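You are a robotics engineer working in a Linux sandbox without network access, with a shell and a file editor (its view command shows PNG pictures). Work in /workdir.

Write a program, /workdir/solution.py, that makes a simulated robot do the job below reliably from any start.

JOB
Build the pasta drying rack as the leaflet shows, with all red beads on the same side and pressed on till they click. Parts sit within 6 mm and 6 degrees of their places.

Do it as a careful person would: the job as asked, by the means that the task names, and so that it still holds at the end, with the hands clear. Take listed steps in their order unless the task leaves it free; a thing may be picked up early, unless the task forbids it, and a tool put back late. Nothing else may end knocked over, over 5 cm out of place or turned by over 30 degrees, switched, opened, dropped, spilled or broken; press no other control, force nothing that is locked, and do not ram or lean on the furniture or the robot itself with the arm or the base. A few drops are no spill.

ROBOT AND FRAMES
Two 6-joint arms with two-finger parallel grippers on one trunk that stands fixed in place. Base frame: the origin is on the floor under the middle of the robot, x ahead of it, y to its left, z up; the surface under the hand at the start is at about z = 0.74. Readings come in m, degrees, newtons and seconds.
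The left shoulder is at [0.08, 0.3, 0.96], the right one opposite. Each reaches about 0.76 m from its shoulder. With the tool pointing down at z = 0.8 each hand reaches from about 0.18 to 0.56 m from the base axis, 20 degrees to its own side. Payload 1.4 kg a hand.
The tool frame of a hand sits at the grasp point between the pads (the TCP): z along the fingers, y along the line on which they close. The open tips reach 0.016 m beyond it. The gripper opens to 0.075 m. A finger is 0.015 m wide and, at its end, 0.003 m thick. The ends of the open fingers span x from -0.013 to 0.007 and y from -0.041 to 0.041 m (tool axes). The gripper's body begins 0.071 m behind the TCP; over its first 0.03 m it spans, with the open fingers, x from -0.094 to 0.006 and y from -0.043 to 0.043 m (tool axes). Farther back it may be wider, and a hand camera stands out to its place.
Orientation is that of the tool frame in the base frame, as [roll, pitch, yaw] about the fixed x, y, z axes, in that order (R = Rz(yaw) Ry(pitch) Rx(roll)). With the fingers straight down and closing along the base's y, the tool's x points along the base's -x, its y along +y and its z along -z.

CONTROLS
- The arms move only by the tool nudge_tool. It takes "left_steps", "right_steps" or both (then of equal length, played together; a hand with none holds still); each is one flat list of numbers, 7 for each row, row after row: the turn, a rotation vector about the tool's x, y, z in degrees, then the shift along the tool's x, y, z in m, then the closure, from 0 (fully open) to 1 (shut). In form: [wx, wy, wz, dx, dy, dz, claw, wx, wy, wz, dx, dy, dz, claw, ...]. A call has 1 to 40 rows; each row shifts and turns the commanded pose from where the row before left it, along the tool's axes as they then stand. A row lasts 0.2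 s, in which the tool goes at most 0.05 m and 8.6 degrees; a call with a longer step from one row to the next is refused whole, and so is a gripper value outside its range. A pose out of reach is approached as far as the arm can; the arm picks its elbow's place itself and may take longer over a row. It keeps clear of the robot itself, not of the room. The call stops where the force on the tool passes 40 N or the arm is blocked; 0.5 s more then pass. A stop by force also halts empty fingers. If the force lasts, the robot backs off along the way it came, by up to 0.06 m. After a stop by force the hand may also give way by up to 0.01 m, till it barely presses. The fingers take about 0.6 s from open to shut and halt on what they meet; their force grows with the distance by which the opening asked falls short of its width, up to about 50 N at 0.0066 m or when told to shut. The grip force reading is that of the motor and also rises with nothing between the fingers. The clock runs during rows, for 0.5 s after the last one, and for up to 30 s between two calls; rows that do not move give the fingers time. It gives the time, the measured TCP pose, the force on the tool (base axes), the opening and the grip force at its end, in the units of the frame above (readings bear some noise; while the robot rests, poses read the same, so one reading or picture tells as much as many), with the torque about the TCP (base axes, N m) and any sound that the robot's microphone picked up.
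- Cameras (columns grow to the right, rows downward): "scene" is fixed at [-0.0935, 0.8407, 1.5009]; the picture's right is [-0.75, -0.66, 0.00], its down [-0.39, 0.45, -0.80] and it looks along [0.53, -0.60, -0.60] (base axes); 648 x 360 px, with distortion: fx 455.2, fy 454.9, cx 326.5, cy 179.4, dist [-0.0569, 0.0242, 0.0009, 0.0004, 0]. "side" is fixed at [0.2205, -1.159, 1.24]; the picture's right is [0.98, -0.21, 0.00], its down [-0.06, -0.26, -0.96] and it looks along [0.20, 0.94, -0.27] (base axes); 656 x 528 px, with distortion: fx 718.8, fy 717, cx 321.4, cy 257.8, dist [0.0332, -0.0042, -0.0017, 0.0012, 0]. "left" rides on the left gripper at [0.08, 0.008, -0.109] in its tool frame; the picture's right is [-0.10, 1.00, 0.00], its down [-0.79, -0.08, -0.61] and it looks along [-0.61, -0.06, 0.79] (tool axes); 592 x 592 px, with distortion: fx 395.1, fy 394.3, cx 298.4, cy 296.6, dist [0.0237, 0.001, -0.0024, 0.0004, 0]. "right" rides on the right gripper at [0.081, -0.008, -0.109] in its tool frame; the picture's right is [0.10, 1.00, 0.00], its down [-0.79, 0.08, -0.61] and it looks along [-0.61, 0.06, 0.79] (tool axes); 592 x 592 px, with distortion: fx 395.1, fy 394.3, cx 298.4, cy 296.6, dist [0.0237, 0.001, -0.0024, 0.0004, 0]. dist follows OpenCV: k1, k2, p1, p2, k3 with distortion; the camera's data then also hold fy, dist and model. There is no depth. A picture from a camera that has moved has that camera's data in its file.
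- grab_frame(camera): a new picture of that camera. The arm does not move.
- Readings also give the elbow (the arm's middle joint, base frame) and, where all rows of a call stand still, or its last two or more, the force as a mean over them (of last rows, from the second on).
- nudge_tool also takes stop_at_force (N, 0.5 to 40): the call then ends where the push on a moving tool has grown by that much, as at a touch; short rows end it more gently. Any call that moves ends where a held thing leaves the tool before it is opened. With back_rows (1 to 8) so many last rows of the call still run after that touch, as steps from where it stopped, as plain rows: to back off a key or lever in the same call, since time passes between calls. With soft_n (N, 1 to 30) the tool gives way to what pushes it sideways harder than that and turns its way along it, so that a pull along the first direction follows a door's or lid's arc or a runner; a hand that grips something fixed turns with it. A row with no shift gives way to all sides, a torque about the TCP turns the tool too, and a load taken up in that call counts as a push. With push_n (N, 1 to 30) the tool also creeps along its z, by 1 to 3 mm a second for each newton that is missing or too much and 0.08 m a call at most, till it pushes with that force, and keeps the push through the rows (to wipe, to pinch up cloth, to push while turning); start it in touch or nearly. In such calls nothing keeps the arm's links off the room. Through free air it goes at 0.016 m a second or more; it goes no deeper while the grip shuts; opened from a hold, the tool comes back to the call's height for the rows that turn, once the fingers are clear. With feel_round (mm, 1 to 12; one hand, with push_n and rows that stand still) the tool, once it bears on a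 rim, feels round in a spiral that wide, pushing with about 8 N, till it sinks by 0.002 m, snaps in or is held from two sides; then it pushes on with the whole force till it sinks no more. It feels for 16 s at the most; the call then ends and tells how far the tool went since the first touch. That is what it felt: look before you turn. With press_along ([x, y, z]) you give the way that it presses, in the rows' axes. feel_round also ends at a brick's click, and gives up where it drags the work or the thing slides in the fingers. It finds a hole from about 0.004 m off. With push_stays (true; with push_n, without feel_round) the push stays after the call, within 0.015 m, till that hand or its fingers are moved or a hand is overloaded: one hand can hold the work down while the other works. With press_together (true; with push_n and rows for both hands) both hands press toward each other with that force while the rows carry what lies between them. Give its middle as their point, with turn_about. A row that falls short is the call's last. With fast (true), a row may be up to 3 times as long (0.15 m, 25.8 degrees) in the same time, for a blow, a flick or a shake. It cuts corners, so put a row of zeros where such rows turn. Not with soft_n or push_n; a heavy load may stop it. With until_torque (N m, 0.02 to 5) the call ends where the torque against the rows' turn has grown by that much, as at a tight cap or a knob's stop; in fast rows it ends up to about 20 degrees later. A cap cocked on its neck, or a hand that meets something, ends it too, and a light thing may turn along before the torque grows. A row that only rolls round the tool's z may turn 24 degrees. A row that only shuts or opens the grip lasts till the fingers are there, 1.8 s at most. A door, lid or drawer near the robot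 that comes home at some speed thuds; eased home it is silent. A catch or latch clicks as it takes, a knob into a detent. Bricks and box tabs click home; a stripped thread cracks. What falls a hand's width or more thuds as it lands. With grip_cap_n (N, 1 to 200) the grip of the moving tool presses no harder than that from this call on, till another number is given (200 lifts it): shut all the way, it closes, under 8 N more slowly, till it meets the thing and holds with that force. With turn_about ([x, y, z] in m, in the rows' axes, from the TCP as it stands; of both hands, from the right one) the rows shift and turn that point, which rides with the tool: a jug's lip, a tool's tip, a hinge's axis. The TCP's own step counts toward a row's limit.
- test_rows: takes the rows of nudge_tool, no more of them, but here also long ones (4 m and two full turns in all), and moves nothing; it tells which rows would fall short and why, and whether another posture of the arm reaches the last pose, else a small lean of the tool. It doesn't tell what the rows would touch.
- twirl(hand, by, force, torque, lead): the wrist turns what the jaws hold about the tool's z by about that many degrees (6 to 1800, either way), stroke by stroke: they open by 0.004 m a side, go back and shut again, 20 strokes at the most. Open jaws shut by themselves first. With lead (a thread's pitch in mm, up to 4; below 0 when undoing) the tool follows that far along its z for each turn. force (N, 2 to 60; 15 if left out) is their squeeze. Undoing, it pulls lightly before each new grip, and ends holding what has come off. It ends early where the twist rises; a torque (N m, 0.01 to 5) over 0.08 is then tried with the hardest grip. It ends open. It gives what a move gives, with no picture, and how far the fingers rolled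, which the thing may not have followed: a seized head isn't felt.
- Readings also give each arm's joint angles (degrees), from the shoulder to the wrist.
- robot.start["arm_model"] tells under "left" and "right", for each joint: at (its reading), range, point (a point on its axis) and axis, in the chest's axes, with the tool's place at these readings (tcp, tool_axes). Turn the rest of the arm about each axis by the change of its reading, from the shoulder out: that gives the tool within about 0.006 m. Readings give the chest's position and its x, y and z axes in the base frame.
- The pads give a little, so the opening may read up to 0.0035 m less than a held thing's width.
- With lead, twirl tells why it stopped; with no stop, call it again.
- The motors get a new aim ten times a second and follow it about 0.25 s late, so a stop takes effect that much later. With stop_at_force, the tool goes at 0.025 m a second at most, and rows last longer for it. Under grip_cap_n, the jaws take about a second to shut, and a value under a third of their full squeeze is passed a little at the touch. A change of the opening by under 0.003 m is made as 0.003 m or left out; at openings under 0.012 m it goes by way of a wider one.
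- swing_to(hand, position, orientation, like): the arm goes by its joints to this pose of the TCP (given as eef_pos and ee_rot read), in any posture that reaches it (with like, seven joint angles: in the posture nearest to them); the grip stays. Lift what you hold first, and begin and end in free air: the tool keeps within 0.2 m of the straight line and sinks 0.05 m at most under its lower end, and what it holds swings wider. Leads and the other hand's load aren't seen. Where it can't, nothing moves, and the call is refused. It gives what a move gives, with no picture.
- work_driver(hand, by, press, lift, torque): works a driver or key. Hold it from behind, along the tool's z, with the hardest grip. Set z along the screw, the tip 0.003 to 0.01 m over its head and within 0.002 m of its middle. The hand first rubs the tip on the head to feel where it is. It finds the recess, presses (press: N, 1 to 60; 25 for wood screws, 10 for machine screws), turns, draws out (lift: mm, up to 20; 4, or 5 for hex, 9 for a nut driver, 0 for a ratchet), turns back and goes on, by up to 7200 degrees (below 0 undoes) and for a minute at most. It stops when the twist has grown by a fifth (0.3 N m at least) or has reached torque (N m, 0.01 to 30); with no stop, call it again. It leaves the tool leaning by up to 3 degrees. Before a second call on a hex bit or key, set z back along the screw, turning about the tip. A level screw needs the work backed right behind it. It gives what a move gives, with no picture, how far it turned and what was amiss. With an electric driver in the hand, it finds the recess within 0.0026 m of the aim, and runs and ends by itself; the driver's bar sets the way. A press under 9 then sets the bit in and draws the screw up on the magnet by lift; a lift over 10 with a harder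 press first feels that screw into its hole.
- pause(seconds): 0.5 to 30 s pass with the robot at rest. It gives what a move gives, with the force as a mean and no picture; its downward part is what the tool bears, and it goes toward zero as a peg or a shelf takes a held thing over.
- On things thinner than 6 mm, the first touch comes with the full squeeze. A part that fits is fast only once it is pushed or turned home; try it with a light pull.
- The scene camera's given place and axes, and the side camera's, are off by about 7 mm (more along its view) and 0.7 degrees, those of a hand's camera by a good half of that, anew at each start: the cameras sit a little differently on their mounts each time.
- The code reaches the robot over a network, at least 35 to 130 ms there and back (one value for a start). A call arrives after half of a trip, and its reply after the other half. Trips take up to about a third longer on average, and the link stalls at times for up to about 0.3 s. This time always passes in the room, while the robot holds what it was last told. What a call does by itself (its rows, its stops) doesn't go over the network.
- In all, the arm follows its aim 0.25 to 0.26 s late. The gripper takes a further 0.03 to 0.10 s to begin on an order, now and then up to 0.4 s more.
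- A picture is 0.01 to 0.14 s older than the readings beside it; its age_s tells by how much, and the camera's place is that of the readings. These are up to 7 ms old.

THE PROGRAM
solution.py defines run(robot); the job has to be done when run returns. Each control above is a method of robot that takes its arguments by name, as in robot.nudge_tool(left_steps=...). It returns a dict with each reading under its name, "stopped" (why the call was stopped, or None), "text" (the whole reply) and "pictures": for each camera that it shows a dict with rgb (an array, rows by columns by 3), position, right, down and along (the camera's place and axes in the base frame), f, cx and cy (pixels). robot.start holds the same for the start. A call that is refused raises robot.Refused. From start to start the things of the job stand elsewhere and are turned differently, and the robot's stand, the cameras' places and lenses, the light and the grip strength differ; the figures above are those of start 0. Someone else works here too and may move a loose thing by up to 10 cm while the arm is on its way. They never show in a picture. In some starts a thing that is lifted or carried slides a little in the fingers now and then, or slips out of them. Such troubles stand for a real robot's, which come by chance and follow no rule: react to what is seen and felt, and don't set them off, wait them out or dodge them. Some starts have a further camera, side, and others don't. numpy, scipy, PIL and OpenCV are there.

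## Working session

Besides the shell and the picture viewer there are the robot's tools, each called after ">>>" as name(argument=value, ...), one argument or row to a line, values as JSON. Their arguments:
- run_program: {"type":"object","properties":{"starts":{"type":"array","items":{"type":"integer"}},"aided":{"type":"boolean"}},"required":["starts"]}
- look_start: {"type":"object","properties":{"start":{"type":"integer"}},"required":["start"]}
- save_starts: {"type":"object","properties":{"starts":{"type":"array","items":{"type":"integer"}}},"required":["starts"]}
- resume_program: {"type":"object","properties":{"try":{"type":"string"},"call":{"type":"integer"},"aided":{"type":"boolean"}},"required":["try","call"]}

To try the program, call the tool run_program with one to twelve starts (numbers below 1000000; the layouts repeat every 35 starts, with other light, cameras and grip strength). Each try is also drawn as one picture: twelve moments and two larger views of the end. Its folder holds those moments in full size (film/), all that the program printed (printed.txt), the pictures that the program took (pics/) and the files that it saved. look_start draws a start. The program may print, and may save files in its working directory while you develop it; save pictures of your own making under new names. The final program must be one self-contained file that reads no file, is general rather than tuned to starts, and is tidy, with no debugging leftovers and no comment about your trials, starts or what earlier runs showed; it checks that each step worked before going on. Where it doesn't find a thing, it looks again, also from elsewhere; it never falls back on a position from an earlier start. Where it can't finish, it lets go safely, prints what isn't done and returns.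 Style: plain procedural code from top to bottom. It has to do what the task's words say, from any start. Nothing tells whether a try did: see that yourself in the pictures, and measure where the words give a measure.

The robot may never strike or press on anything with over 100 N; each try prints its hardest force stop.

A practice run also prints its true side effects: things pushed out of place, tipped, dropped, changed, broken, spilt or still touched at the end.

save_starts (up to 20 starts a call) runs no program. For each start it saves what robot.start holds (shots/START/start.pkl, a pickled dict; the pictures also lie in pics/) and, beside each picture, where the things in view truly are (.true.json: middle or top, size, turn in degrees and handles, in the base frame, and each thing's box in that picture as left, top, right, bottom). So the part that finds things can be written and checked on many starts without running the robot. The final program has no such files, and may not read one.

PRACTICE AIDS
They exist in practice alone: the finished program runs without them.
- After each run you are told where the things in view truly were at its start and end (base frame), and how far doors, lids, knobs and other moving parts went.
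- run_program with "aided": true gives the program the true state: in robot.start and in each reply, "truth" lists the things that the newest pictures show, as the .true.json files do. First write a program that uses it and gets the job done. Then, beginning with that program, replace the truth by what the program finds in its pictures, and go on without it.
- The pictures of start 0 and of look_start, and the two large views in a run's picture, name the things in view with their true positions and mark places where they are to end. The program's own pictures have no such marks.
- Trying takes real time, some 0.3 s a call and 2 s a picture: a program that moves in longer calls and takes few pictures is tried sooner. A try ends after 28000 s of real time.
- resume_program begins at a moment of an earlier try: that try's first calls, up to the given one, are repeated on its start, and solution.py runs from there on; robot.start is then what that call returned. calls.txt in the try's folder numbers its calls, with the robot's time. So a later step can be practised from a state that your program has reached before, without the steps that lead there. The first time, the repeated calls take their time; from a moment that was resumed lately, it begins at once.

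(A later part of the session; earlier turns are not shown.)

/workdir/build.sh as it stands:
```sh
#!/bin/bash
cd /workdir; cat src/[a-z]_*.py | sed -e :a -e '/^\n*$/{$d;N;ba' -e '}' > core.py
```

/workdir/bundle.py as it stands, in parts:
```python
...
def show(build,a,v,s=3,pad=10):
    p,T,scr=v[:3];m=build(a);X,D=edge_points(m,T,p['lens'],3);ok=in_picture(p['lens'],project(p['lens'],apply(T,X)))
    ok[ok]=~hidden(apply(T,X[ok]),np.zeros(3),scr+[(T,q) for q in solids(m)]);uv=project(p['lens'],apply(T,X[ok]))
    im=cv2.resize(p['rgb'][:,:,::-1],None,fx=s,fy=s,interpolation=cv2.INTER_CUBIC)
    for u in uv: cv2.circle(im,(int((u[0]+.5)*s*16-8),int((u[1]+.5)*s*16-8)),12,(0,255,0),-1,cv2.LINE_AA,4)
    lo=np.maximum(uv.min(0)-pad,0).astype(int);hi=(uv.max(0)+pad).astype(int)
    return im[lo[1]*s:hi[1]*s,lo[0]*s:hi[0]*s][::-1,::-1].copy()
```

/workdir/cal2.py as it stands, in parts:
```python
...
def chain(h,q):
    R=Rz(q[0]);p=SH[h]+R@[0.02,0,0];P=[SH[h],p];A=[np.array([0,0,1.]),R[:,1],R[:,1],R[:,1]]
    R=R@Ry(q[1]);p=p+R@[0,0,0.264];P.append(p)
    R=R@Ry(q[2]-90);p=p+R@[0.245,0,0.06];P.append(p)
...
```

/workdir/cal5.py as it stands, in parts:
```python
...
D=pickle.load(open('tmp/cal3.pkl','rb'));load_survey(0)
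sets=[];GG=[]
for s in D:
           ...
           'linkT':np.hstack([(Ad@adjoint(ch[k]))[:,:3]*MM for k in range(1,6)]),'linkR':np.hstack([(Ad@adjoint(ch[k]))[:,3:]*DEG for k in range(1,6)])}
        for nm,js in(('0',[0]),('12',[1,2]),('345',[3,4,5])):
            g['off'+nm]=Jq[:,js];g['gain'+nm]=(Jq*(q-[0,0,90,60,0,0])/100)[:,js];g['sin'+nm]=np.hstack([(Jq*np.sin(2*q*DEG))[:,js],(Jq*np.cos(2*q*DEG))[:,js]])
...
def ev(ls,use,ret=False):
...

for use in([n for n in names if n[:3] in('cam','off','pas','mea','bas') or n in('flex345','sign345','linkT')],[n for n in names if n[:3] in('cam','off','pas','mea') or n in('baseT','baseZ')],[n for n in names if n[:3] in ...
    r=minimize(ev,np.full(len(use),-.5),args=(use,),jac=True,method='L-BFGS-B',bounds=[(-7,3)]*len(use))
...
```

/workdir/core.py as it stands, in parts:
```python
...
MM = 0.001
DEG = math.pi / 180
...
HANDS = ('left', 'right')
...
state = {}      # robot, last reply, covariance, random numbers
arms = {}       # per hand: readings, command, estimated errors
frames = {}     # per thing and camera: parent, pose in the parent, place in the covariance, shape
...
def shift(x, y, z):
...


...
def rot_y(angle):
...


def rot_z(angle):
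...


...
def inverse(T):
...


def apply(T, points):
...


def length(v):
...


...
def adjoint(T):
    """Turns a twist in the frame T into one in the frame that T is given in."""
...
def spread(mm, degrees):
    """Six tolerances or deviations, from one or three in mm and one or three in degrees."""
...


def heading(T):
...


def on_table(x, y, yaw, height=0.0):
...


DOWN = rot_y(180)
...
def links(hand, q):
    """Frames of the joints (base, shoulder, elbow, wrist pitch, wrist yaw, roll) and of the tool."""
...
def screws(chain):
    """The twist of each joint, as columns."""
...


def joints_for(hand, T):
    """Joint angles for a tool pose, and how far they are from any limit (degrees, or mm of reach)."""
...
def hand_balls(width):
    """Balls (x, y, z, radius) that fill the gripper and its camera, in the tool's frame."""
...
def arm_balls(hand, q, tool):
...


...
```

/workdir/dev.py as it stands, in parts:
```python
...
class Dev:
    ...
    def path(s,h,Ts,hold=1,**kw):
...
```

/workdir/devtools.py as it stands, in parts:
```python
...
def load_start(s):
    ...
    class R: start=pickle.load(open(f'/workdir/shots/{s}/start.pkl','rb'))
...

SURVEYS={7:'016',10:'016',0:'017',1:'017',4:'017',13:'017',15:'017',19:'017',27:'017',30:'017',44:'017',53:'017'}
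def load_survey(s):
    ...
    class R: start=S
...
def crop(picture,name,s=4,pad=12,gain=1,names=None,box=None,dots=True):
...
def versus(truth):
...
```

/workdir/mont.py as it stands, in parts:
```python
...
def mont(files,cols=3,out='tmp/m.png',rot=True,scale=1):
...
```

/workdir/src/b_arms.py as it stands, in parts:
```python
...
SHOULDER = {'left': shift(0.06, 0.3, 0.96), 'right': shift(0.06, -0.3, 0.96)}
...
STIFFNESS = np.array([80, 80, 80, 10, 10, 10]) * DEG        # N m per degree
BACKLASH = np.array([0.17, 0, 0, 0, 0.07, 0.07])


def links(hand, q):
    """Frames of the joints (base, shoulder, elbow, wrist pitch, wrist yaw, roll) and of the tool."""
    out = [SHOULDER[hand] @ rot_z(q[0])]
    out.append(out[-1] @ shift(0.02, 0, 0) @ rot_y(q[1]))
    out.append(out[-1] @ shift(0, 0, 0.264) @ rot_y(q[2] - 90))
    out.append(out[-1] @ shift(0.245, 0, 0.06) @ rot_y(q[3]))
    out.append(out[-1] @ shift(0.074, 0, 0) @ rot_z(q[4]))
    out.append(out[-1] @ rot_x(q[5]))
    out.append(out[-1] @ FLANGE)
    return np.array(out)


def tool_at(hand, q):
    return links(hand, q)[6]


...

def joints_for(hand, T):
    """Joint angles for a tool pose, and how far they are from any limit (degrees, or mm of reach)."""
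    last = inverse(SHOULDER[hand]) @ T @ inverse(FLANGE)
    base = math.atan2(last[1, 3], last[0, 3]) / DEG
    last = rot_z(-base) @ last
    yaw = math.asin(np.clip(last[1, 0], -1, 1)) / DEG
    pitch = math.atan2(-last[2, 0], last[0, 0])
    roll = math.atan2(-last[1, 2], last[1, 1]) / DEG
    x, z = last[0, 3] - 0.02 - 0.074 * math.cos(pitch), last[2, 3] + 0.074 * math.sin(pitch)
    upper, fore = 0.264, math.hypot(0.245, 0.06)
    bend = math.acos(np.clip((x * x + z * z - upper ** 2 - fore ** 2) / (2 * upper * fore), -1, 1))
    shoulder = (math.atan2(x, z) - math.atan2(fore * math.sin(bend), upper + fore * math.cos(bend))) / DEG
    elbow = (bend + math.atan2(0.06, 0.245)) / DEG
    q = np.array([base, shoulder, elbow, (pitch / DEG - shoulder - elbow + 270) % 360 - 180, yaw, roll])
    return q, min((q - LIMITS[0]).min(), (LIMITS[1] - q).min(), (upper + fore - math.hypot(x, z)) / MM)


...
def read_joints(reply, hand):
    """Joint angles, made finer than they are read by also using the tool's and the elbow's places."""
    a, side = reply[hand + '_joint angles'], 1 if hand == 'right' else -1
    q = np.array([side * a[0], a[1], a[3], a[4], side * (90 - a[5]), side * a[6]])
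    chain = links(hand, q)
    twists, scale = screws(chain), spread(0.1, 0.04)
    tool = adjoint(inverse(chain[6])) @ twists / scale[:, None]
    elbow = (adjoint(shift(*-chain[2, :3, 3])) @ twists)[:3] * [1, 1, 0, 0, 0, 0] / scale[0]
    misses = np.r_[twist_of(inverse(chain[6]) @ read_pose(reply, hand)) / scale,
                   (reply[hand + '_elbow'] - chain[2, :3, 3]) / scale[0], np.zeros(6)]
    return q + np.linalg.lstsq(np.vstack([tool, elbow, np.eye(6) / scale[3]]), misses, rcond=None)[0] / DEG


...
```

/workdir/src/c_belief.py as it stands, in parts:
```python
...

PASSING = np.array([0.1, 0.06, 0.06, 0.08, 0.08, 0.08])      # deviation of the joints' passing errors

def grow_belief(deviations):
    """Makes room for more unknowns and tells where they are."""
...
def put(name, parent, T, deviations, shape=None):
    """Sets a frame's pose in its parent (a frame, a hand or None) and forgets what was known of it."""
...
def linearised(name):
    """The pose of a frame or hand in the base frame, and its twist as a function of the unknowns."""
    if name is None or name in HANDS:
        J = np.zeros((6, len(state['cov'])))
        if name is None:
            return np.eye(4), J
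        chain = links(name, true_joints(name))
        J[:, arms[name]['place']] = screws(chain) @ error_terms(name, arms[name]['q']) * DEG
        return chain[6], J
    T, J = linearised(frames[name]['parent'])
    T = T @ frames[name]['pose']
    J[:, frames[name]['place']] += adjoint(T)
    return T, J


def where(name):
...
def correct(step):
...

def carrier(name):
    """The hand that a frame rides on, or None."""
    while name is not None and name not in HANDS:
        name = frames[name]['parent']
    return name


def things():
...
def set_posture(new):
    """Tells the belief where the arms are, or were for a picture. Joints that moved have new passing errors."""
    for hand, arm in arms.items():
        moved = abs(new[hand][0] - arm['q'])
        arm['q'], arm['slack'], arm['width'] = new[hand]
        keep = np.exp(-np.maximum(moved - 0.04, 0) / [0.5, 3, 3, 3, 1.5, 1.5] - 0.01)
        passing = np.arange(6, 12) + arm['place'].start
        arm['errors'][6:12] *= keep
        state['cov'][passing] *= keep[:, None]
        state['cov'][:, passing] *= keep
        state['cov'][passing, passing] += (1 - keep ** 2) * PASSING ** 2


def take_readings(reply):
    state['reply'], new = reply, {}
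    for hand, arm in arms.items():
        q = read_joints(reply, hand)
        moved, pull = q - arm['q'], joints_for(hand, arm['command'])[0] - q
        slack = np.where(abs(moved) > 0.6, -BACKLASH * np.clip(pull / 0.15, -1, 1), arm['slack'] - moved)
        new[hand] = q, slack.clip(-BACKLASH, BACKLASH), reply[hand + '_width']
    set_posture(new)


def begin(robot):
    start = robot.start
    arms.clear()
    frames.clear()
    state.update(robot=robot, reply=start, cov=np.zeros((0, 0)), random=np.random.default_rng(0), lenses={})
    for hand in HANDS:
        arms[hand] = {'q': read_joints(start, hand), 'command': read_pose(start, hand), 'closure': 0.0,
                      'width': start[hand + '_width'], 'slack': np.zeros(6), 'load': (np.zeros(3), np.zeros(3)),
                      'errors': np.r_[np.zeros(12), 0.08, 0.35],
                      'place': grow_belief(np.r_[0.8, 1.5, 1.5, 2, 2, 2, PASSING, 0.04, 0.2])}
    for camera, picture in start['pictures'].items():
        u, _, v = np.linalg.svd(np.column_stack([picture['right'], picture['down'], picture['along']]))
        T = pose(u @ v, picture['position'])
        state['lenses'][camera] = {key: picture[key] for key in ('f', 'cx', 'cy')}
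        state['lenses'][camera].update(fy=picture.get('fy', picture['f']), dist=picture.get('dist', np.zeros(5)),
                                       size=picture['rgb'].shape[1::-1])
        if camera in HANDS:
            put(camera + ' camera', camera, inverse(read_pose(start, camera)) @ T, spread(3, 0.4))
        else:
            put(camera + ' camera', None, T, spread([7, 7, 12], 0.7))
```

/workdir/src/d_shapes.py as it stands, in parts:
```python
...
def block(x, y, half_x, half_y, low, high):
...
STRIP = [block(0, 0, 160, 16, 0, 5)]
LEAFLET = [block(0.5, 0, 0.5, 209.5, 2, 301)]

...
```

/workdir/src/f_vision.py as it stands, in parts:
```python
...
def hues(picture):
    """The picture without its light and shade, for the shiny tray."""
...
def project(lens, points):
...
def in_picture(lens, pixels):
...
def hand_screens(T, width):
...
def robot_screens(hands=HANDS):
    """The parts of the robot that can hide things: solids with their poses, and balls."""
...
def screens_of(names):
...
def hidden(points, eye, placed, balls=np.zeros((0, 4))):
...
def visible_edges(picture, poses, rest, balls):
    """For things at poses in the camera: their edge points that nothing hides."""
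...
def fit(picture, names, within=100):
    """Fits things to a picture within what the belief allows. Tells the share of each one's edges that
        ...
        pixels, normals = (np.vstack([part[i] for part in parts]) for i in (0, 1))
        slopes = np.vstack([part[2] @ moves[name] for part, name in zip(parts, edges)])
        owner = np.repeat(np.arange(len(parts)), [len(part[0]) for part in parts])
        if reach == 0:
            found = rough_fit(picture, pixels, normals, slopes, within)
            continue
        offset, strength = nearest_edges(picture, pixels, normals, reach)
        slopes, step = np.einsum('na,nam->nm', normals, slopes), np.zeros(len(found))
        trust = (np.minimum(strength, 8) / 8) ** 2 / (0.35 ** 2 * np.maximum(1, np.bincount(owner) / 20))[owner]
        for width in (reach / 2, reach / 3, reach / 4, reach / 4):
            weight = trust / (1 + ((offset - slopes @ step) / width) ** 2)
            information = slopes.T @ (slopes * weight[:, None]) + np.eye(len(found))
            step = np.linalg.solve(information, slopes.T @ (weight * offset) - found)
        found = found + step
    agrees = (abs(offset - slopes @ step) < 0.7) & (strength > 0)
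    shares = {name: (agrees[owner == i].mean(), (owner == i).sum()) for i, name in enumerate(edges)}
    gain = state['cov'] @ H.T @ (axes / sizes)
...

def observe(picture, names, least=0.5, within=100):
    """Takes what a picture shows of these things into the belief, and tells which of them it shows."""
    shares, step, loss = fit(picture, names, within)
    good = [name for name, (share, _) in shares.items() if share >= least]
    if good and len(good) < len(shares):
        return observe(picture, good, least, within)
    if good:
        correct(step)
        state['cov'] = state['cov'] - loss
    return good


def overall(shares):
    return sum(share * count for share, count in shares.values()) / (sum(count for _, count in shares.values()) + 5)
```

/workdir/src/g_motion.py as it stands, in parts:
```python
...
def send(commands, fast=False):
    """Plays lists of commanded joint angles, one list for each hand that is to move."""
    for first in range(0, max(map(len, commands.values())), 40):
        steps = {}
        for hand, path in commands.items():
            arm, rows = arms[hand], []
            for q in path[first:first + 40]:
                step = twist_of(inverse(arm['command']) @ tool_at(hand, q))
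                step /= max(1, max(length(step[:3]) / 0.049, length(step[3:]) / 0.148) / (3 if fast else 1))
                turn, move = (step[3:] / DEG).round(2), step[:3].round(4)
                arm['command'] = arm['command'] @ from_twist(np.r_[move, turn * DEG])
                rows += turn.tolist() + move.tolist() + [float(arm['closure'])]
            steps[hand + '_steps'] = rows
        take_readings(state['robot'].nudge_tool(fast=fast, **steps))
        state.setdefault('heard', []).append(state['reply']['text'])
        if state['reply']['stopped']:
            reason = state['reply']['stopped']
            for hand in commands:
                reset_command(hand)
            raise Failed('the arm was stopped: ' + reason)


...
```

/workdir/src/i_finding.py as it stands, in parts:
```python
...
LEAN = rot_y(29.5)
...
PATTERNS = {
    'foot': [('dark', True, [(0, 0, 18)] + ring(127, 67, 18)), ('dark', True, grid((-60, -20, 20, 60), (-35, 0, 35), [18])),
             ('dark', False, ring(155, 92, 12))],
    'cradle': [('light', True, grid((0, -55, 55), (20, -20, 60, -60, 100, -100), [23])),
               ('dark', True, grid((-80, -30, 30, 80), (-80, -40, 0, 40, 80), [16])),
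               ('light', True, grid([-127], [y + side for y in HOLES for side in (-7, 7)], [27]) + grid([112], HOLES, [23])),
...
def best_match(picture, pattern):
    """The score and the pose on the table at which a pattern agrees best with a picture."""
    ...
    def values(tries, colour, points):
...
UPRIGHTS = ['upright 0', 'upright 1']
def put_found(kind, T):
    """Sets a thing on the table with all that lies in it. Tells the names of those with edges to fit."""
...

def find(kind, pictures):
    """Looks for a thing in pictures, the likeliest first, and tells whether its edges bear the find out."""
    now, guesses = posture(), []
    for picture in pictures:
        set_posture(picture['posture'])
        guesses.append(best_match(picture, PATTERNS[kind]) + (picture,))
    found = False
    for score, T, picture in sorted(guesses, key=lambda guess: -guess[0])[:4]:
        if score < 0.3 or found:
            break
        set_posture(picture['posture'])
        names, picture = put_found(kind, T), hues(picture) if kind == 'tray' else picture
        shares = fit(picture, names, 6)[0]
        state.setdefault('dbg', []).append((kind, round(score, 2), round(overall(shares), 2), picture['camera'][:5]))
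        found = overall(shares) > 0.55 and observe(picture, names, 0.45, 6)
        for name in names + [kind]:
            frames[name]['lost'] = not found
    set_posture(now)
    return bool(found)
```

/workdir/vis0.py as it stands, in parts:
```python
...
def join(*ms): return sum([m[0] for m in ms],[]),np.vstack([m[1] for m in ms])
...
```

```bash
cd /workdir && python - <<'EOF'
s=open('cal5.py').read()
s=s.replace("        for nm,js in(","""        Ta=adjoint(shift(*-ch[6][:3,3]))@screws(ch)*DEG
        g['offA']=(Jq-Ad[:,:3]@Ta[:3])[:,3:]
        for tag,qh in(('S',Q0[s][h]),('H',joints_for(h,shift(.35,.3 if h=='left' else -.3,.88)@DOWN)[0])):
            c0=links(h,qh);T0=adjoint(shift(*-c0[6][:3,3]))@screws(c0)*DEG;B=Jq-Ad[:,:3]@T0[:3]
            g['off'+tag]=B[:,3:];g['of0'+tag]=B[:,:1];g['of12'+tag]=B[:,1:3]
        for nm,js in(""")
s=s.replace("sets=[];","Q0={}\nfor s in D: load_survey(s);Q0[s]={h:arms[h]['q'] for h in HANDS}\nsets=[];")
s=s[:s.index("for use in(")]+'''
base=[n for n in names if n[:3] in('cam','pas','mea','bas')]+['flex345']
for ex in(['off0','off12','offA'],['off0','off12','offS'],['off0','off12','offH'],['of0H','of12H','offH'],['of0S','of12S','offS']):
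    use=base+ex
    r=minimize(ev,np.full(len(use),-.5),args=(use,),jac=True,method='L-BFGS-B',bounds=[(-7,3)]*len(use))
    M=ev(r.x,use,True);print(round(r.fun,1),{k:round(float(np.exp(l)),3) for k,l in zip(use,r.x)},{k:M[k] for k in('mZ','mX','mflex12','mflex345')})
'''
open('cal6.py','w').write(s)
EOF
OMP_NUM_THREADS=1 python cal6.py | sed "s/array//g;s/[(),']//g"
```

```text
-3857.1 {camxy: 3.037 camz: 5.501 camr: 0.307 baseT: 6.698 baseZ: 5.616 baseR: 0.354 pass0: 0.099 pass12: 0.221 pass345: 0.145 meas: 2.704 flex345: 0.493 off0: 0.241 off12: 1.764 offA: 1.514} {mZ: -0.357 1.326 mX: 0.169 1.366 mflex12: 0.033 0.012 mflex345: -0.263 0.13}
-4234.3 {camxy: 2.77 camz: 5.47 camr: 0.313 baseT: 2.569 baseZ: 0.001 baseR: 0.167 pass0: 0.001 pass12: 0.033 pass345: 0.12 meas: 2.061 flex345: 0.374 off0: 0.384 off12: 0.001 offS: 2.053} {mZ: 0.842 0.349 mX: 0.341 0.614 mflex12: 0.029 0.004 mflex345: -0.035 0.092}
-4242.6 {camxy: 2.769 camz: 5.494 camr: 0.313 baseT: 2.037 baseZ: 0.038 baseR: 0.171 pass0: 0.001 pass12: 0.032 pass345: 0.12 meas: 2.061 flex345: 0.398 off0: 0.374 off12: 0.014 offH: 2.053} {mZ: 0.796 0.347 mX: 0.462 0.519 mflex12: 0.03 0.004 mflex345: -0.065 0.096}
-4267.5 {camxy: 2.754 camz: 5.569 camr: 0.318 baseT: 1.094 baseZ: 0.013 baseR: 0.159 pass0: 0.001 pass12: 0.034 pass345: 0.115 meas: 2.045 flex345: 0.428 of0H: 0.435 of12H: 0.116 offH: 2.052} {mZ: 0.376 0.373 mX: 0.592 0.383 mflex12: 0.031 0.004 mflex345: -0.138 0.098}
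-4258.4 {camxy: 2.764 camz: 5.533 camr: 0.319 baseT: 1.467 baseZ: 0.043 baseR: 0.154 pass0: 0.002 pass12: 0.035 pass345: 0.118 meas: 2.032 flex345: 0.378 of0S: 0.435 of12S: 0.111 offS: 2.05} {mZ: 0.67 0.375 mX: 0.37 0.433 mflex12: 0.03 0.004 mflex345: -0.066 0.092}
```

```bash
cd /workdir && python - <<'EOF'
s=open('cal6.py').read()
a=s.index("        for tag,qh in(");b=s.index("            c0=links")
s=s[:a]+"        for tag,qh in [(t,joints_for(h,shift(x,y if h=='left' else -y,.88)@rot_z(yw if h=='left' else -yw)@rot_y(pt)@DOWN)[0]) for t,(x,y,pt,yw) in HOMES.items()]:\n"+s[b:]
s=s.replace("sets=[];","HOMES={'H':(.35,.3,0,0),'x':(.42,.3,0,0),'X':(.28,.3,0,0),'y':(.35,.25,0,0),'Y':(.35,.35,0,0),'p':(.35,.3,-4,0),'P':(.35,.3,4,0)}\nsets=[];",1)
s=s.replace("        for nm,js in(","""        tw=screws(ch);c=ch[6][:3,0];lat=tw.T@np.r_[0,0,0,np.cross(c,[0,0,-1])]*[0,0,0,1,1,1];g['mlat']=(Jq@lat)[:,None];g['mroll']=Jq[:,5:]*lat[5];g['msroll']=Jq[:,5:]*np.tanh(lat[5]/.1)
        g['myaw']=Jq[:,4:5]*tq[4];g['flexP']=Jq[:,3:4]*tq[3];g['flexY']=Jq[:,4:5]*tq[4];g['flexR']=Jq[:,5:]*lat[5];g['pasP']=0*Jq;g['signY']=Jq[:,4:5]*np.tanh(tq[4]/.05);g['signP']=Jq[:,3:4]*np.tanh(tq[3]/.05)
        for j in(3,4,5): g['passj%d'%j]=Jq[:,j:j+1]
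        for nm,js in(""")
s=s[:s.index("base=[n for")]+'''
base=['camxy','camz','camr','baseT','baseZ','baseR','pass0','pass12','meas']
for ex in[['of0'+t,'of12'+t,'off'+t,'pass345','flex345'] for t in HOMES]+[['of0H','of12H','offH','passj3','passj4','passj5','flexP','flexY','flexR','signY','signP','sin0','linkT','sin345','gain345']]:
    use=base+ex
    r=minimize(ev,np.full(len(use),-.5),args=(use,),jac=True,method='L-BFGS-B',bounds=[(-7,3)]*len(use))
    M=ev(r.x,use,True);print(round(r.fun,1),ex[0],np.exp(r.x[3]))
print({k:round(float(np.exp(l)),3) for k,l in zip(use,r.x)},M)
'''
open('cal7.py','w').write(s)
EOF
OMP_NUM_THREADS=1 python cal7.py | sed "s/array//g;s/[(),']//g"
```

```text
-4326.2 of0H 1.1279562352398507
-4329.3 of0x 1.021155698878797
-4320.8 of0X 1.2959851304200942
-4311.7 of0y 1.7693943727940178
-4319.0 of0Y 1.3480503573357068
-4322.1 of0p 1.208833424462727
-4323.6 of0P 1.091828455177773
-4356.5 of0H 1.2869288902343312
{camxy: 2.743 camz: 5.522 camr: 0.268 baseT: 1.287 baseZ: 0.155 baseR: 0.206 pass0: 0.001 pass12: 0.05 meas: 1.634 of0H: 0.433 of12H: 0.014 offH: 2.061 passj3: 0.035 passj4: 0.152 passj5: 0.003 flexP: 0.117 flexY: 0.057 flexR: 0.001 signY: 0.145 signP: 0.021 sin0: 0.09 linkT: 0.335 sin345: 0.076 gain345: 0.001} {mZ: 0.395 0.321 mX: -0.256 0.456 mcz: -2.036 1.159 mlat: 0.52 0.059 mroll: -0.983 0.142 msroll: 0.158 0.043 myaw: -0.629 0.188 slack0: 1.211 0.052 slack12: 0.0 3.162 mflex12: 0.027 0.004 msign12: -0.024 0.048 slack345: 1.512 0.177 mflex345: 0.207 0.048 msign345: -0.041 0.054}
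```

```bash
cd /workdir && python - <<'EOF'
def sub(f,*pairs):
    s=open(f).read()
    for a,b in pairs:
        assert a in s,(f,a)
        s=s.replace(a,b)
    open(f,'w').write(s)
sub('src/b_arms.py',
('''def links(hand, q):
    """Frames of the joints (base, shoulder, elbow, wrist pitch, wrist yaw, roll) and of the tool."""
    out = [SHOULDER[hand] @ rot_z(q[0])]''','''def mount(hand, as_read):
    return SHOULDER[hand] if as_read else frames[hand + ' mount']['pose']


def links(hand, q, as_read=False):
    """Frames of the joints (base, shoulder, elbow, wrist pitch, wrist yaw, roll) and of the tool."""
    out = [mount(hand, as_read) @ rot_z(q[0])]'''),
("def tool_at(hand, q):\n    return links(hand, q)[6]","def tool_at(hand, q, as_read=False):\n    return links(hand, q, as_read)[6]"),
("def joints_for(hand, T):","def joints_for(hand, T, as_read=False):"),
("inverse(SHOULDER[hand]) @ T","inverse(mount(hand, as_read)) @ T"),
("    chain = links(hand, q)\n    twists, scale","    chain = links(hand, q, True)\n    twists, scale"),
("BACKLASH = np.array([0.17, 0, 0, 0, 0.07, 0.07])","BACKLASH = np.array([0.2, 0, 0, 0, 0.09, 0.09])"))
sub('src/c_belief.py',
("np.array([0.1, 0.06, 0.06, 0.08, 0.08, 0.08])","np.array([0.05, 0.05, 0.05, 0.1, 0.15, 0.1])"),
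("        return chain[6], J\n","        return chain[6], J + linearised(name + ' mount')[1]\n"),
("joints_for(hand, arm['command'])[0]","joints_for(hand, arm['command'], True)[0]"),
("""np.r_[np.zeros(12), 0.08, 0.35],
                      'place': grow_belief(np.r_[0.8, 1.5, 1.5, 2, 2, 2, PASSING, 0.04, 0.2])}
""","""np.r_[np.zeros(12), 0.03, 0.15],
                      'place': grow_belief(np.r_[0.45, 0.15, 0.15, 2.3, 2.3, 2.3, PASSING, 0.01, 0.25])}
        put(hand + ' mount', None, SHOULDER[hand], spread([1.6, 1.6, 1], [0.17, 0.17, 0]))
        # The readings are zeroed in the home posture: there the offsets turn the tool but don't shift it.
        home = shift(0.4, SHOULDER[hand][1, 3], 0.88)
        shifts = (adjoint(inverse(home)) @ screws(links(hand, joints_for(hand, home @ DOWN)[0])))[:3] * DEG
        change = np.eye(len(state['cov']))
        change[frames[hand + ' mount']['place'], arms[hand]['place']][:3, :6] = -shifts
        state['cov'] = change @ state['cov'] @ change.T
"""),
("spread(3, 0.4))","spread([2.9, 2.9, 6], 0.33))"))
sub('src/g_motion.py',("inverse(arm['command']) @ tool_at(hand, q))","inverse(arm['command']) @ tool_at(hand, q, True))"))
sub('src/f_vision.py',("(0.35 ** 2 * np.maximum","(0.6 ** 2 * np.maximum"))
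EOF
cat > sub.py <<'EOF'
def sub(f,*pairs):
    f='/workdir/'+f;s=open(f).read()
    for a,b in pairs:
        assert a in s,(f,a)
        s=s.replace(a,b)
    open(f,'w').write(s)
def between(f,a,b,new):
    f='/workdir/'+f;s=open(f).read();i=s.index(a);j=s.index(b,i+1) if b else len(s);open(f,'w').write(s[:i]+new+s[j:])
EOF
./build.sh; OMP_NUM_THREADS=1 python t.py | cut -c1-190
```

```text
7 8.3 foot:0.91/0.70/ri crad:0.64/0.90/ri leaf:0.82/0.97/ri hold:0.72/0.78/si stri:1.00/0.83/ri tray:0.97/0.78/sc
    s0.81 r0.77 r0.83 s0.87 r0.86 r0.87 r0.84 r0.89 l0.69 r0.80 l0.80 l0.79 l0.82 l0.74 l0.75 l0.87
    foot(1,1,-0) tray(-1,1,0) upri(0,2,0) rod(-1,1,0) bead(-0,2,0) [0.03 0.24] [0.02 0.15]
10 7.7 foot:0.92/0.73/ri crad:0.76/0.93/ri leaf:0.92/0.92/ri stri:1.00/0.87/ri tray:0.97/0.67/sc
    s0.87 s0.79 r0.89 r0.82 r0.90 r0.91 r0.91 r0.86 l0.73 r0.90 l0.85 l0.70 l0.69 l0.81 l0.85 l0.89
    foot(-1,0,-0) tray(-4,-10,0) rod(-2,-0,0) bead(-1,-2,0) [0.02 0.23] [0.03 0.04]
0 8.0 foot:0.85/0.77/ri crad:0.82/0.93/ri leaf:0.95/0.95/si hold:0.72/0.86/sc stri:1.00/0.86/ri tray:0.99/0.77/sc
    r0.76 r0.89 s0.72 r0.79 r0.80 s0.77 r0.85 l0.68 r0.93 r0.86 l0.82 l0.79 l0.78 l0.77 l0.76 l0.00
    foot(-0,-0,-0) tray(-1,-1,-0) upri(1,1,-0) rod(-2,1,0) bead(-0,-2,0) [0.03 0.19] [0.03 0.03]
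1 8.2 foot:0.95/0.84/sc crad:0.92/0.81/ri leaf:0.71/0.93/si hold:0.49/0.93/ri stri:1.00/0.92/ri tray:0.71/0.60/si
    r0.86 r0.84 s0.71 s0.81 r0.79 r0.78 r0.84 r0.86 r0.92 l0.54 l0.69 l0.71 l0.72 l0.64 l0.71 l0.00
    foot(0,-2,0) tray(320,-619,0) upri(2,-1,0) rod(-4,-3,0) bead(-1,-3,-0) [0.03 0.21] [0.03 0.15]
4 8.1 foot:0.87/0.86/ri crad:0.87/0.93/ri leaf:0.94/0.97/sc hold:0.49/0.84/si stri:1.00/0.90/ri tray:0.99/0.74/sc
    r0.84 r0.91 s0.76 s0.80 r0.83 r0.85 l0.66 r0.89 r0.80 r0.83 l0.79 l0.76 l0.84 l0.64 l0.79 l0.84
    foot(-1,1,-0) tray(-4,-1,0) upri(-1,1,0) rod(-1,0,0) bead(-1,2,0) [0.02 0.15] [0.03 0.04]
13 9.3 foot:0.84/0.82/ri crad:0.84/0.90/ri leaf:0.54/0.12/sc leaf:0.53/0.97/ri hold:0.75/0.19/ri hold:0.67/0.15/si hold:0.52/0.91/ri stri:0.96/0.93/ri tray:0.66/0.69/si
    s0.76 r0.79 r0.89 s0.78 r0.85 r0.89 r0.83 r0.86 l0.66 r0.92 l0.79 l0.80 l0.75 l0.79 l0.77 l0.68
    foot(-0,-0,-0) tray(-6,-1,0) upri(-1,0,-0) rod(-2,-1,1) bead(-1,1,0) [0.03 0.16] [0.03 0.04]
15 7.9 foot:0.88/0.75/ri crad:0.80/0.84/ri leaf:0.93/0.95/sc hold:0.61/0.46/ri hold:0.54/0.61/ri stri:1.00/0.93/ri tray:0.74/0.64/sc
    s0.80 s0.65 r0.82 r0.77 r0.63 r0.83 r0.88 l0.82 r0.71 r0.52 l0.67 l0.76 l0.69 l0.72 l0.60 l0.00
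    foot(-0,0,-0) tray(-0,-2,0) upri(-10,4,-1) rod(-2,1,0) bead(-0,1,0) [0.03 0.21] [0.03 0.16]
19 8.0 foot:0.85/0.88/sc crad:0.80/0.80/ri leaf:0.94/0.89/sc hold:0.62/0.46/ri hold:0.58/0.80/ri stri:1.00/0.78/ri tray:0.93/0.81/sc
    s0.88 s0.79 r0.77 r0.71 r0.70 r0.79 r0.72 r0.82 r0.77 l0.67 l0.79 l0.77 l0.73 l0.74 l0.80 l0.00
    foot(0,1,-0) tray(-1,-1,0) upri(1,0,-0) rod(2,2,-0) bead(1,-2,0) [0.03 0.47] [ 0.03 -0.1 ]
27 7.7 foot:0.72/0.65/si crad:0.73/0.91/ri leaf:0.89/0.97/ri hold:0.81/0.85/sc stri:1.00/0.93/ri tray:1.00/0.86/si
    s0.85 r0.91 r0.86 r0.91 s0.78 r0.90 r0.89 r0.87 l0.84 r0.93 l0.78 l0.84 l0.79 l0.81 l0.89 l0.74
    foot(1,1,0) tray(-1,-0,-0) upri(0,-0,-0) rod(-0,0,0) bead(1,1,0) [0.03 0.25] [0.03 0.13]
30 7.4 foot:0.97/0.84/ri crad:0.47/0.50/ri crad:0.33/0.79/sc leaf:0.69/0.91/si hold:0.60/0.86/si stri:0.98/0.86/si tray:1.00/0.87/si
    s0.84 s0.71 r0.84 r0.68 r0.76 r0.64 r0.83 r0.87 r0.94 l0.61 l0.81 l0.79 l0.78 l0.88 l0.00 l0.00
    foot(0,0,-0) tray(1,1,-0) upri(1,-1,-0) rod(-3,-2,1) bead(-1,0,0) [0.03 0.29] [0.03 0.19]
44 8.1 foot:0.86/0.81/ri crad:0.71/0.90/ri leaf:0.76/0.89/si hold:0.63/0.76/si stri:0.95/0.79/si tray:1.00/0.78/si
    s0.81 r0.86 s0.80 r0.75 r0.79 r0.75 r0.80 r0.82 l0.86 r0.84 l0.73 l0.68 l0.94 l0.71 l0.82 l0.75
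    foot(-1,1,-0) tray(-2,1,0) upri(-1,1,-0) rod(-3,1,1) bead(-1,-3,1) [0.03 0.13] [0.04 0.04]
53 8.3 foot:0.71/0.74/ri crad:0.74/0.74/ri leaf:0.86/0.91/sc hold:0.48/0.63/si stri:1.00/0.89/ri tray:0.71/0.83/ri
    s0.79 r0.76 r0.80 r0.75 s0.85 r0.83 r0.82 r0.79 l0.78 r0.82 l0.80 l0.76 l0.74 l0.79 l0.76 l0.87
    foot(-0,0,-0) tray(150,-568,0) upri(-0,1,0) rod(-1,-1,0) bead(-1,-4,0) [0.04 0.17] [0.03 0.01]
```

```bash
cd /workdir && python - <<'EOF'
from sub import *
sub('src/d_shapes.py',("LEAFLET = [block(0.5, 0, 0.5, 209.5, 2, 301)]","LEAFLET = [block(0.5, 0, 0.5, 209.5, 2, 301), dict(block(90, 0, 89, 209.5, 2, 200), edges=np.zeros((0, 13)))]"))
sub('src/c_belief.py',("def carrier(name):",'''def snapshot():
    return state['cov'].copy(), *({name: dict(entry) for name, entry in table.items()} for table in (arms, frames))


def restore(saved):
    state['cov'] = saved[0].copy()
    for table, entries in zip((arms, frames), saved[1:]):
        table.clear()
        table.update({name: dict(entry) for name, entry in entries.items()})


def carrier(name):'''),("        arm['errors'][6:12] *= keep\n","        arm['errors'] = arm['errors'] * np.r_[np.ones(6), keep, 1, 1]\n"))
between('src/f_vision.py','def observe(',None,'''def overall(shares):
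    return sum(share * count for share, count in shares.values()) / (sum(count for _, count in shares.values()) + 5)


def observe(picture, names, least=0.5, within=100):
    """Takes what a picture shows of these things into the belief. Gives the shares of the first fit."""
    shares, step, loss = fit(picture, names, within)
    good = [name for name, (share, _) in shares.items() if share >= least]
    if overall(shares) < least - 0.1:
        return {name: (0, count) for name, (_, count) in shares.items()}
    if good and len(good) < len(shares):
        shares.update(observe(picture, good, least, within))
    elif good:
        correct(step)
        state['cov'] = state['cov'] - loss
    return shares


''')
between('src/i_finding.py','def find(',None,'''def in_view(picture, names):
    """How many edge points of these things a picture should show."""
    set_posture(picture['posture'])
    back, (robot, balls) = inverse(where(picture['camera'])), robot_screens()
    rest = robot + screens_of(name for name in things() if name not in names)
    return sum(len(points) for points, _ in visible_edges(picture, {name: back @ where(name) for name in names}, rest, balls).values())


def find(kind, pictures):
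    """Looks for a thing in pictures, and tells whether its edges in them bear the find out."""
    before, guesses = snapshot(), []
    for picture in pictures:
        set_posture(picture['posture'])
        guesses.append(best_match(picture, PATTERNS[kind]) + (picture,))
    best = 0.55, before
    for score, T, first in sorted(guesses, key=lambda guess: -guess[0])[:4]:
        if score < 0.3 or best[0] > 0.72:
            break
        restore(before)
        names, shares = put_found(kind, T), {}
        others = sorted(((in_view(picture, names), i) for i, picture in enumerate(pictures) if picture is not first), reverse=True)
        for i, picture in enumerate([first] + [pictures[i] for count, i in others[:4] if count > 40]):
            set_posture(picture['posture'])
            seen = observe(hues(picture) if kind == 'tray' else picture, names, 0.5, 100 if i else 6)
            shares.update({(i, name): share for name, share in seen.items()})
            if overall(shares) < 0.45:
                break
        state.setdefault('dbg', []).append((kind, round(score, 2), round(overall(shares), 2), first['camera'][:5]))
        if overall(shares) > best[0]:
            best = overall(shares), snapshot()
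    restore(best[1])
    set_posture({hand: (arm['q'], arm['slack'], arm['width']) for hand, arm in before[1].items()})
    return best[1] is not before


''')
EOF
./build.sh; cat >> devtools.py <<'EOF'

def put_layout(E,sd=1):
    T={k:[t for t in E if k in t['name']] for k in('foot','upright','rod','bead','tray')}
    mid=lambda k:np.mean([t['centre'] for t in T[k]],0)[:2]
    put_found('foot',on_table(*mid('foot'),T['foot'][0]['yaw']));put_found('holder',on_table(*mid('upright'),T['upright'][0]['yaw']))
    if T['tray']: put_found('tray',on_table(*mid('tray'),T['tray'][0]['yaw']))
    put_found('cradle',on_table(*mid('rod'),T['rod'][0]['yaw']+90)@shift(.007,0,0))
    b=np.array([t['centre'] for t in T['bead']]);d=b[b[:,1].argmin()]-b[b[:,1].argmax()];put_found('strip',on_table(*mid('bead'),math.atan2(d[1],d[0])/DEG))
    for k in('foot','holder','cradle','strip','tray'):
        if k in frames: pl=frames[k]['place'];state['cov'][pl,pl]=np.diag(spread([sd,sd,.3],[.03,.03,.4*sd])**2)
def layouts():
    import os,json,glob
    seen=set()
    for s in sorted(int(x) for x in os.listdir('/workdir/shots')):
        if not os.path.exists(f'/workdir/shots/{s}/start.pkl') or s%35 in seen: continue
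        th={(t['name'],tuple(t['centre'])):t for f in glob.glob(f'/workdir/shots/{s}/pics/*.true.json') for t in json.load(open(f))['things']}
        if len(th)<15: print('few',s,len(th));continue
        seen.add(s%35);load_start(s);put_layout(list(th.values()));yield s
EOF
cat > t.py <<'EOF'
from devtools import *
import time,sys
for s in map(int,sys.argv[1:]) if sys.argv[1:] else SURVEYS:
    S,P,E=load_survey(s);t=time.time();state['dbg']=[]
    Q=[p for k,p in enumerate(P) if k<len(P)-2 and p['camera'][0]!='l']
    got=[k for k in ('foot','cradle','leaflet','holder','strip','tray') if find(k,Q)]
    print(s,round(time.time()-t,1),' '.join('%s:%.2f/%.2f/%s'%(d[0][:4],*d[1:3],d[3][:2]) for d in state['dbg']));print('   ',versus(E))
EOF
OMP_NUM_THREADS=1 python t.py | cut -c1-190 &
cat > t3.py <<'EOF'
from devtools import *
rng=np.random.default_rng(0);L=[]
KEY={'foot':[(x,y,19) for x in(-130,0,130) for y in(-70,70)],'cradle':[(x,y,36) for x in(-127,0,120) for y in(-100,100)],'holder':[(x,y,z) for x in(-41,41) for y,z in((0,50),(0,130),(-110,231),(110,231))]+[(0,55,13),(0,-55,13)],'strip':[(x,0,29) for x in(-135,-27,27,135)],'tray':[(x,y,19) for x in(-78,78) for y in(-55,55)]}
for s in layouts():
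    pts={k:apply(where(k),np.array(v)*MM) for k,v in KEY.items() if k in frames}
    if 'tray' not in pts: continue
    f=where('foot')[:3,3];pts['leaf']=apply(on_table(f[0]+.18,f[1]+.05,heading(where('strip'))+90)@LEAN,np.array([(0,y,z) for y in(-200,0,200) for z in(10,290)])*MM)
    L.append((s,pts,robot_screens(['left']),screens_of(UPRIGHTS),arms['left']['q'],arms['right']['q']))
print(len(L),np.array([l[4] for l in L]).min(0),np.array([l[4] for l in L]).max(0),np.array([l[5] for l in L]).min(0),np.array([l[5] for l in L]).max(0))
lens=state['lenses']['left'];out={}
for h in HANDS:
    C=frames[h+' camera']['pose'];R=[];tool=hand_balls(0);lb=np.vstack([arm_balls('left',l[4],hand_balls(.075))[::6] for l in L])
    while len(R)<500:
        sd=1 if h=='right' else -1;q=np.array([sd*rng.uniform(-30,55),rng.uniform(-30,35),rng.uniform(50,115),rng.uniform(20,80),rng.uniform(-60,60),rng.uniform(-100,100)])
        b=arm_balls(h,q,tool)
        if (b[:,2]-b[:,3]).min()<1.03 or length(b[:,:2]-[-.05,0]).min()<.2: continue
        if h=='right' and (length(b[::3,None,:3]-lb[:,:3])-b[::3,3:]-lb[:,3]).min()<.06: continue
        T=tool_at(h,q);cam=T@C
        if T[2,2]>-.45: continue
        own=hand_screens(T,0);cov=[]
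        for s,pts,(ls,lbl),up,_,_ in L:
            X=np.vstack(list(pts.values()));Y=apply(inverse(cam),X);ok=in_picture(lens,project(lens,Y))&(Y[:,2]>0)
            ok[ok]=~hidden(X[ok],cam[:3,3],own+(ls if h=='right' else ls[-2:]),lbl if h=='right' else np.zeros((0,4)));i=0;c=[]
            for k,v in pts.items(): c.append(ok[i:i+len(v)].mean());i+=len(v)
            cov.append(c)
        R.append((q,np.array(cov)))
    out[h]=R
pickle.dump(out,open('tmp/surv.pkl','wb'))
EOF
OMP_NUM_THREADS=1 python t3.py; wait
```

```text
34 [-12.79   7.66  52.79  47.04  -0.97 -11.64] [ 17.07  51.21 122.23  75.63   0.91  17.59] [-0.48 26.59 93.68 59.08 -0.9  -0.92] [ 0.56 26.8  93.97 59.99  0.91 -0.58]
7 8.8 foot:0.91/0.77/ri crad:0.66/0.85/ri leaf:0.82/0.89/ri hold:0.74/0.83/si stri:1.00/0.78/ri tray:0.97/0.78/sc
    foot(0,3,-0) tray(-3,1,0) upri(-1,3,0) rod(-1,2,-1) bead(-2,-2,0)
10 8.3 foot:0.92/0.79/ri crad:0.73/0.89/ri leaf:0.91/0.97/ri stri:1.00/0.93/ri tray:0.95/0.70/sc tray:0.54/0.70/ri tray:0.47/0.86/ri
    foot(-1,0,-0) tray(183,-504,-0) rod(-1,-0,-0) bead(-2,3,0)
0 7.9 foot:0.85/0.70/ri foot:0.83/0.69/ri foot:0.79/0.71/ri foot:0.71/0.68/ri crad:0.84/0.83/ri leaf:0.95/0.96/si hold:0.69/0.88/sc stri:1.00/0.84/ri tray:0.99/0.83/sc
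    foot(2,1,0) tray(3,-3,0) upri(3,-1,0) rod(-1,1,0) bead(1,0,-0)
1 8.2 foot:0.95/0.82/sc crad:0.92/0.85/ri leaf:0.71/0.95/si hold:0.54/0.89/ri stri:1.00/0.86/ri tray:0.57/0.68/si tray:0.50/0.78/sc
    foot(1,-1,0) tray(4,-3,-0) upri(4,-1,0) rod(-2,-0,0) bead(1,-2,-0)
4 8.5 foot:0.87/0.71/ri foot:0.82/0.71/ri foot:0.75/0.77/ri crad:0.87/0.90/ri leaf:0.94/0.97/sc hold:0.50/0.84/si stri:1.00/0.95/ri tray:0.99/0.73/sc
    foot(-4,1,-0) tray(-6,-2,-0) upri(-4,-1,-0) rod(-3,1,-1) bead(-5,3,0)
13 9.8 foot:0.84/0.81/ri crad:0.84/0.86/ri leaf:0.54/0.00/sc leaf:0.53/0.95/ri hold:0.75/0.00/ri hold:0.66/0.00/si hold:0.51/0.87/ri stri:0.96/0.81/ri tray:0.61/0.50/si tray:0.56/0.57/sc tra
    foot(2,-0,-0) tray(2,-4,0) upri(1,-2,-0) rod(-2,-1,0) bead(2,-4,0)
15 9.5 foot:0.88/0.78/ri crad:0.84/0.86/ri leaf:0.93/0.96/sc hold:0.61/0.43/ri hold:0.56/0.58/ri hold:0.54/0.34/ri hold:0.34/0.32/sc stri:1.00/0.92/ri tray:0.74/0.58/sc tray:0.53/0.74/ri
    foot(-1,1,-0) tray(-2,-1,0) upri(-10,5,-1) rod(-3,1,0) bead(-1,2,-0)
19 9.3 foot:0.85/0.65/sc foot:0.76/0.65/ri foot:0.57/0.00/si foot:0.57/0.62/ri crad:0.85/0.82/ri leaf:0.94/0.95/sc hold:0.64/0.76/ri stri:1.00/0.70/ri stri:1.00/0.78/ri tray:0.93/0.73/sc
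    foot(0,0,0) tray(2,-0,-0) upri(3,-1,-0) rod(1,1,-1) bead(1,2,0)
27 8.4 foot:0.72/0.79/si crad:0.83/0.90/ri leaf:0.89/0.93/ri hold:0.80/0.91/sc stri:1.00/0.95/ri tray:1.00/0.88/si
    foot(1,1,0) tray(-1,1,-0) upri(-1,1,-0) rod(0,1,-1) bead(0,1,0)
30 9.3 foot:0.97/0.75/ri crad:0.46/0.55/ri crad:0.33/0.73/sc leaf:0.67/0.96/si hold:0.62/0.91/si stri:0.98/0.68/ri stri:0.96/0.85/si tray:1.00/0.86/si
    foot(-0,1,-0) tray(0,0,-0) upri(1,-1,-0) rod(6,-7,0) bead(-2,1,0)
44 8.8 foot:0.85/0.74/ri crad:0.72/0.82/ri leaf:0.76/0.97/si hold:0.63/0.80/si stri:0.94/0.77/si tray:1.00/0.64/si tray:0.83/0.70/sc tray:0.45/0.86/ri
    foot(-3,1,-0) tray(262,-568,-0) upri(-4,1,-0) rod(-4,0,1) bead(-4,-4,0)
53 9.8 foot:0.70/0.71/ri foot:0.70/0.65/ri foot:0.65/0.73/ri crad:0.71/0.83/ri leaf:0.86/0.90/sc hold:0.51/0.76/si stri:1.00/0.84/ri tray:0.62/0.69/ri tray:0.60/0.46/ri tray:0.56/0.60/sc tra
    foot(0,-0,-0) tray(151,-566,-0) upri(1,1,0) rod(-2,-1,0) bead(-0,-2,0)
```

```bash
cd /workdir && cat > t2.py <<'EOF'
from devtools import *
from mont import mont
S,P,E=load_survey(15);print([t['centre']+[t['yaw'],t['tilt']] for t in S['truth']+E if 'upr' in t['name']])
Q=[p for k,p in enumerate(P) if k<len(P)-2 and p['camera'][0]!='l']
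[find(k,Q) for k in ('foot','cradle','leaflet','holder')];ims=[]
for p in Q:
    if in_view(p,UPRIGHTS)>100: im=crop(p,'upright 0',2,40);f=480/max(im.shape);ims.append(cv2.resize(im,None,fx=f,fy=f))
mont(ims,4,'tmp/m.png',False)
O=pickle.load(open('tmp/surv.pkl','rb'))
for h,w in(('right',[1,1,2,1,.2,.5]),('left',[1,.1,1,1,2,.5])):
    R=O[h];C=np.array([c for q,c in R]);have=np.zeros(C.shape[1:]);sec=have.copy()
    for k in range(5):
        val=lambda a,b:(((1-(1-a)**2)**1*(a>.45)+.4*b)*w).mean()
        v=[val(np.maximum(have,c),np.maximum(sec,np.minimum(have,c))) for c in C];i=np.argmax(v);sec=np.maximum(sec,np.minimum(have,C[i]));have=np.maximum(have,C[i])
        print(h,R[i][0].round(),tool_at(h,R[i][0])[:3,3],C[i].mean(0),'min',have.min(0))
EOF
OMP_NUM_THREADS=1 python t2.py
```

```text
[[0.529, 0.257, 0.867, -109.0, 0], [0.519, 0.192, 0.868, -109.0, 6], [0.529, 0.257, 0.867, -109.0, 0], [0.519, 0.192, 0.868, -109.0, 6]]
right [  7. -22. 103.  79.  17.  23.] [ 0.24 -0.21  1.08] [0.95 0.82 0.54 0.85 0.15 0.64] min [0.67 0.17 0.   0.   0.   0.33]
right [-24.  -5. 102.  43.  39. -85.] [ 0.44 -0.39  1.07] [0.95 0.34 0.75 0.47 0.99 0.78] min [1.   0.17 0.6  0.   0.75 0.67]
right [  8.   1.  90.  69.  39. -96.] [ 0.39 -0.18  1.07] [0.47 0.01 0.93 0.9  0.93 0.14] min [1.   0.17 0.6  0.75 0.75 0.67]
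right [-10. -25. 108.  72.  33.   5.] [ 0.26 -0.24  1.08] [0.99 0.76 0.78 0.26 0.48 0.78] min [1.   0.17 0.6  0.75 0.75 0.67]
right [11. -1. 98. 69. 49. 67.] [ 0.31 -0.09  1.1 ] [0.46 0.12 0.89 0.95 0.62 0.38] min [1.   0.17 0.7  0.75 0.75 0.67]
left [-24. -24. 103.  70.   8. -57.] [0.28 0.19 1.09] [0.72 0.07 0.79 0.29 0.86 0.75] min [0.   0.   0.6  0.   0.25 0.5 ]
left [ 22. -14. 102.  70. -13.  63.] [0.31 0.4  1.05] [0.81 0.83 0.77 0.95 0.5  0.41] min [0.67 0.17 0.6  0.5  0.25 0.5 ]
left [ 21. -25. 110.  77. -32.  31.] [0.25 0.3  1.05] [1.   0.85 0.91 0.91 0.18 0.63] min [1.   0.17 0.8  0.5  0.25 0.67]
left [-30.   7.  80.  78.  38. -98.] [0.4  0.18 1.07] [0.   0.   0.8  0.04 0.96 0.23] min [1.   0.17 0.8  0.5  0.5  0.67]
left [-12. -18. 103.  73.  14. -55.] [0.3  0.26 1.05] [0.32 0.   0.85 0.12 0.9  0.42] min [1.   0.17 0.9  0.5  1.   0.67]
```

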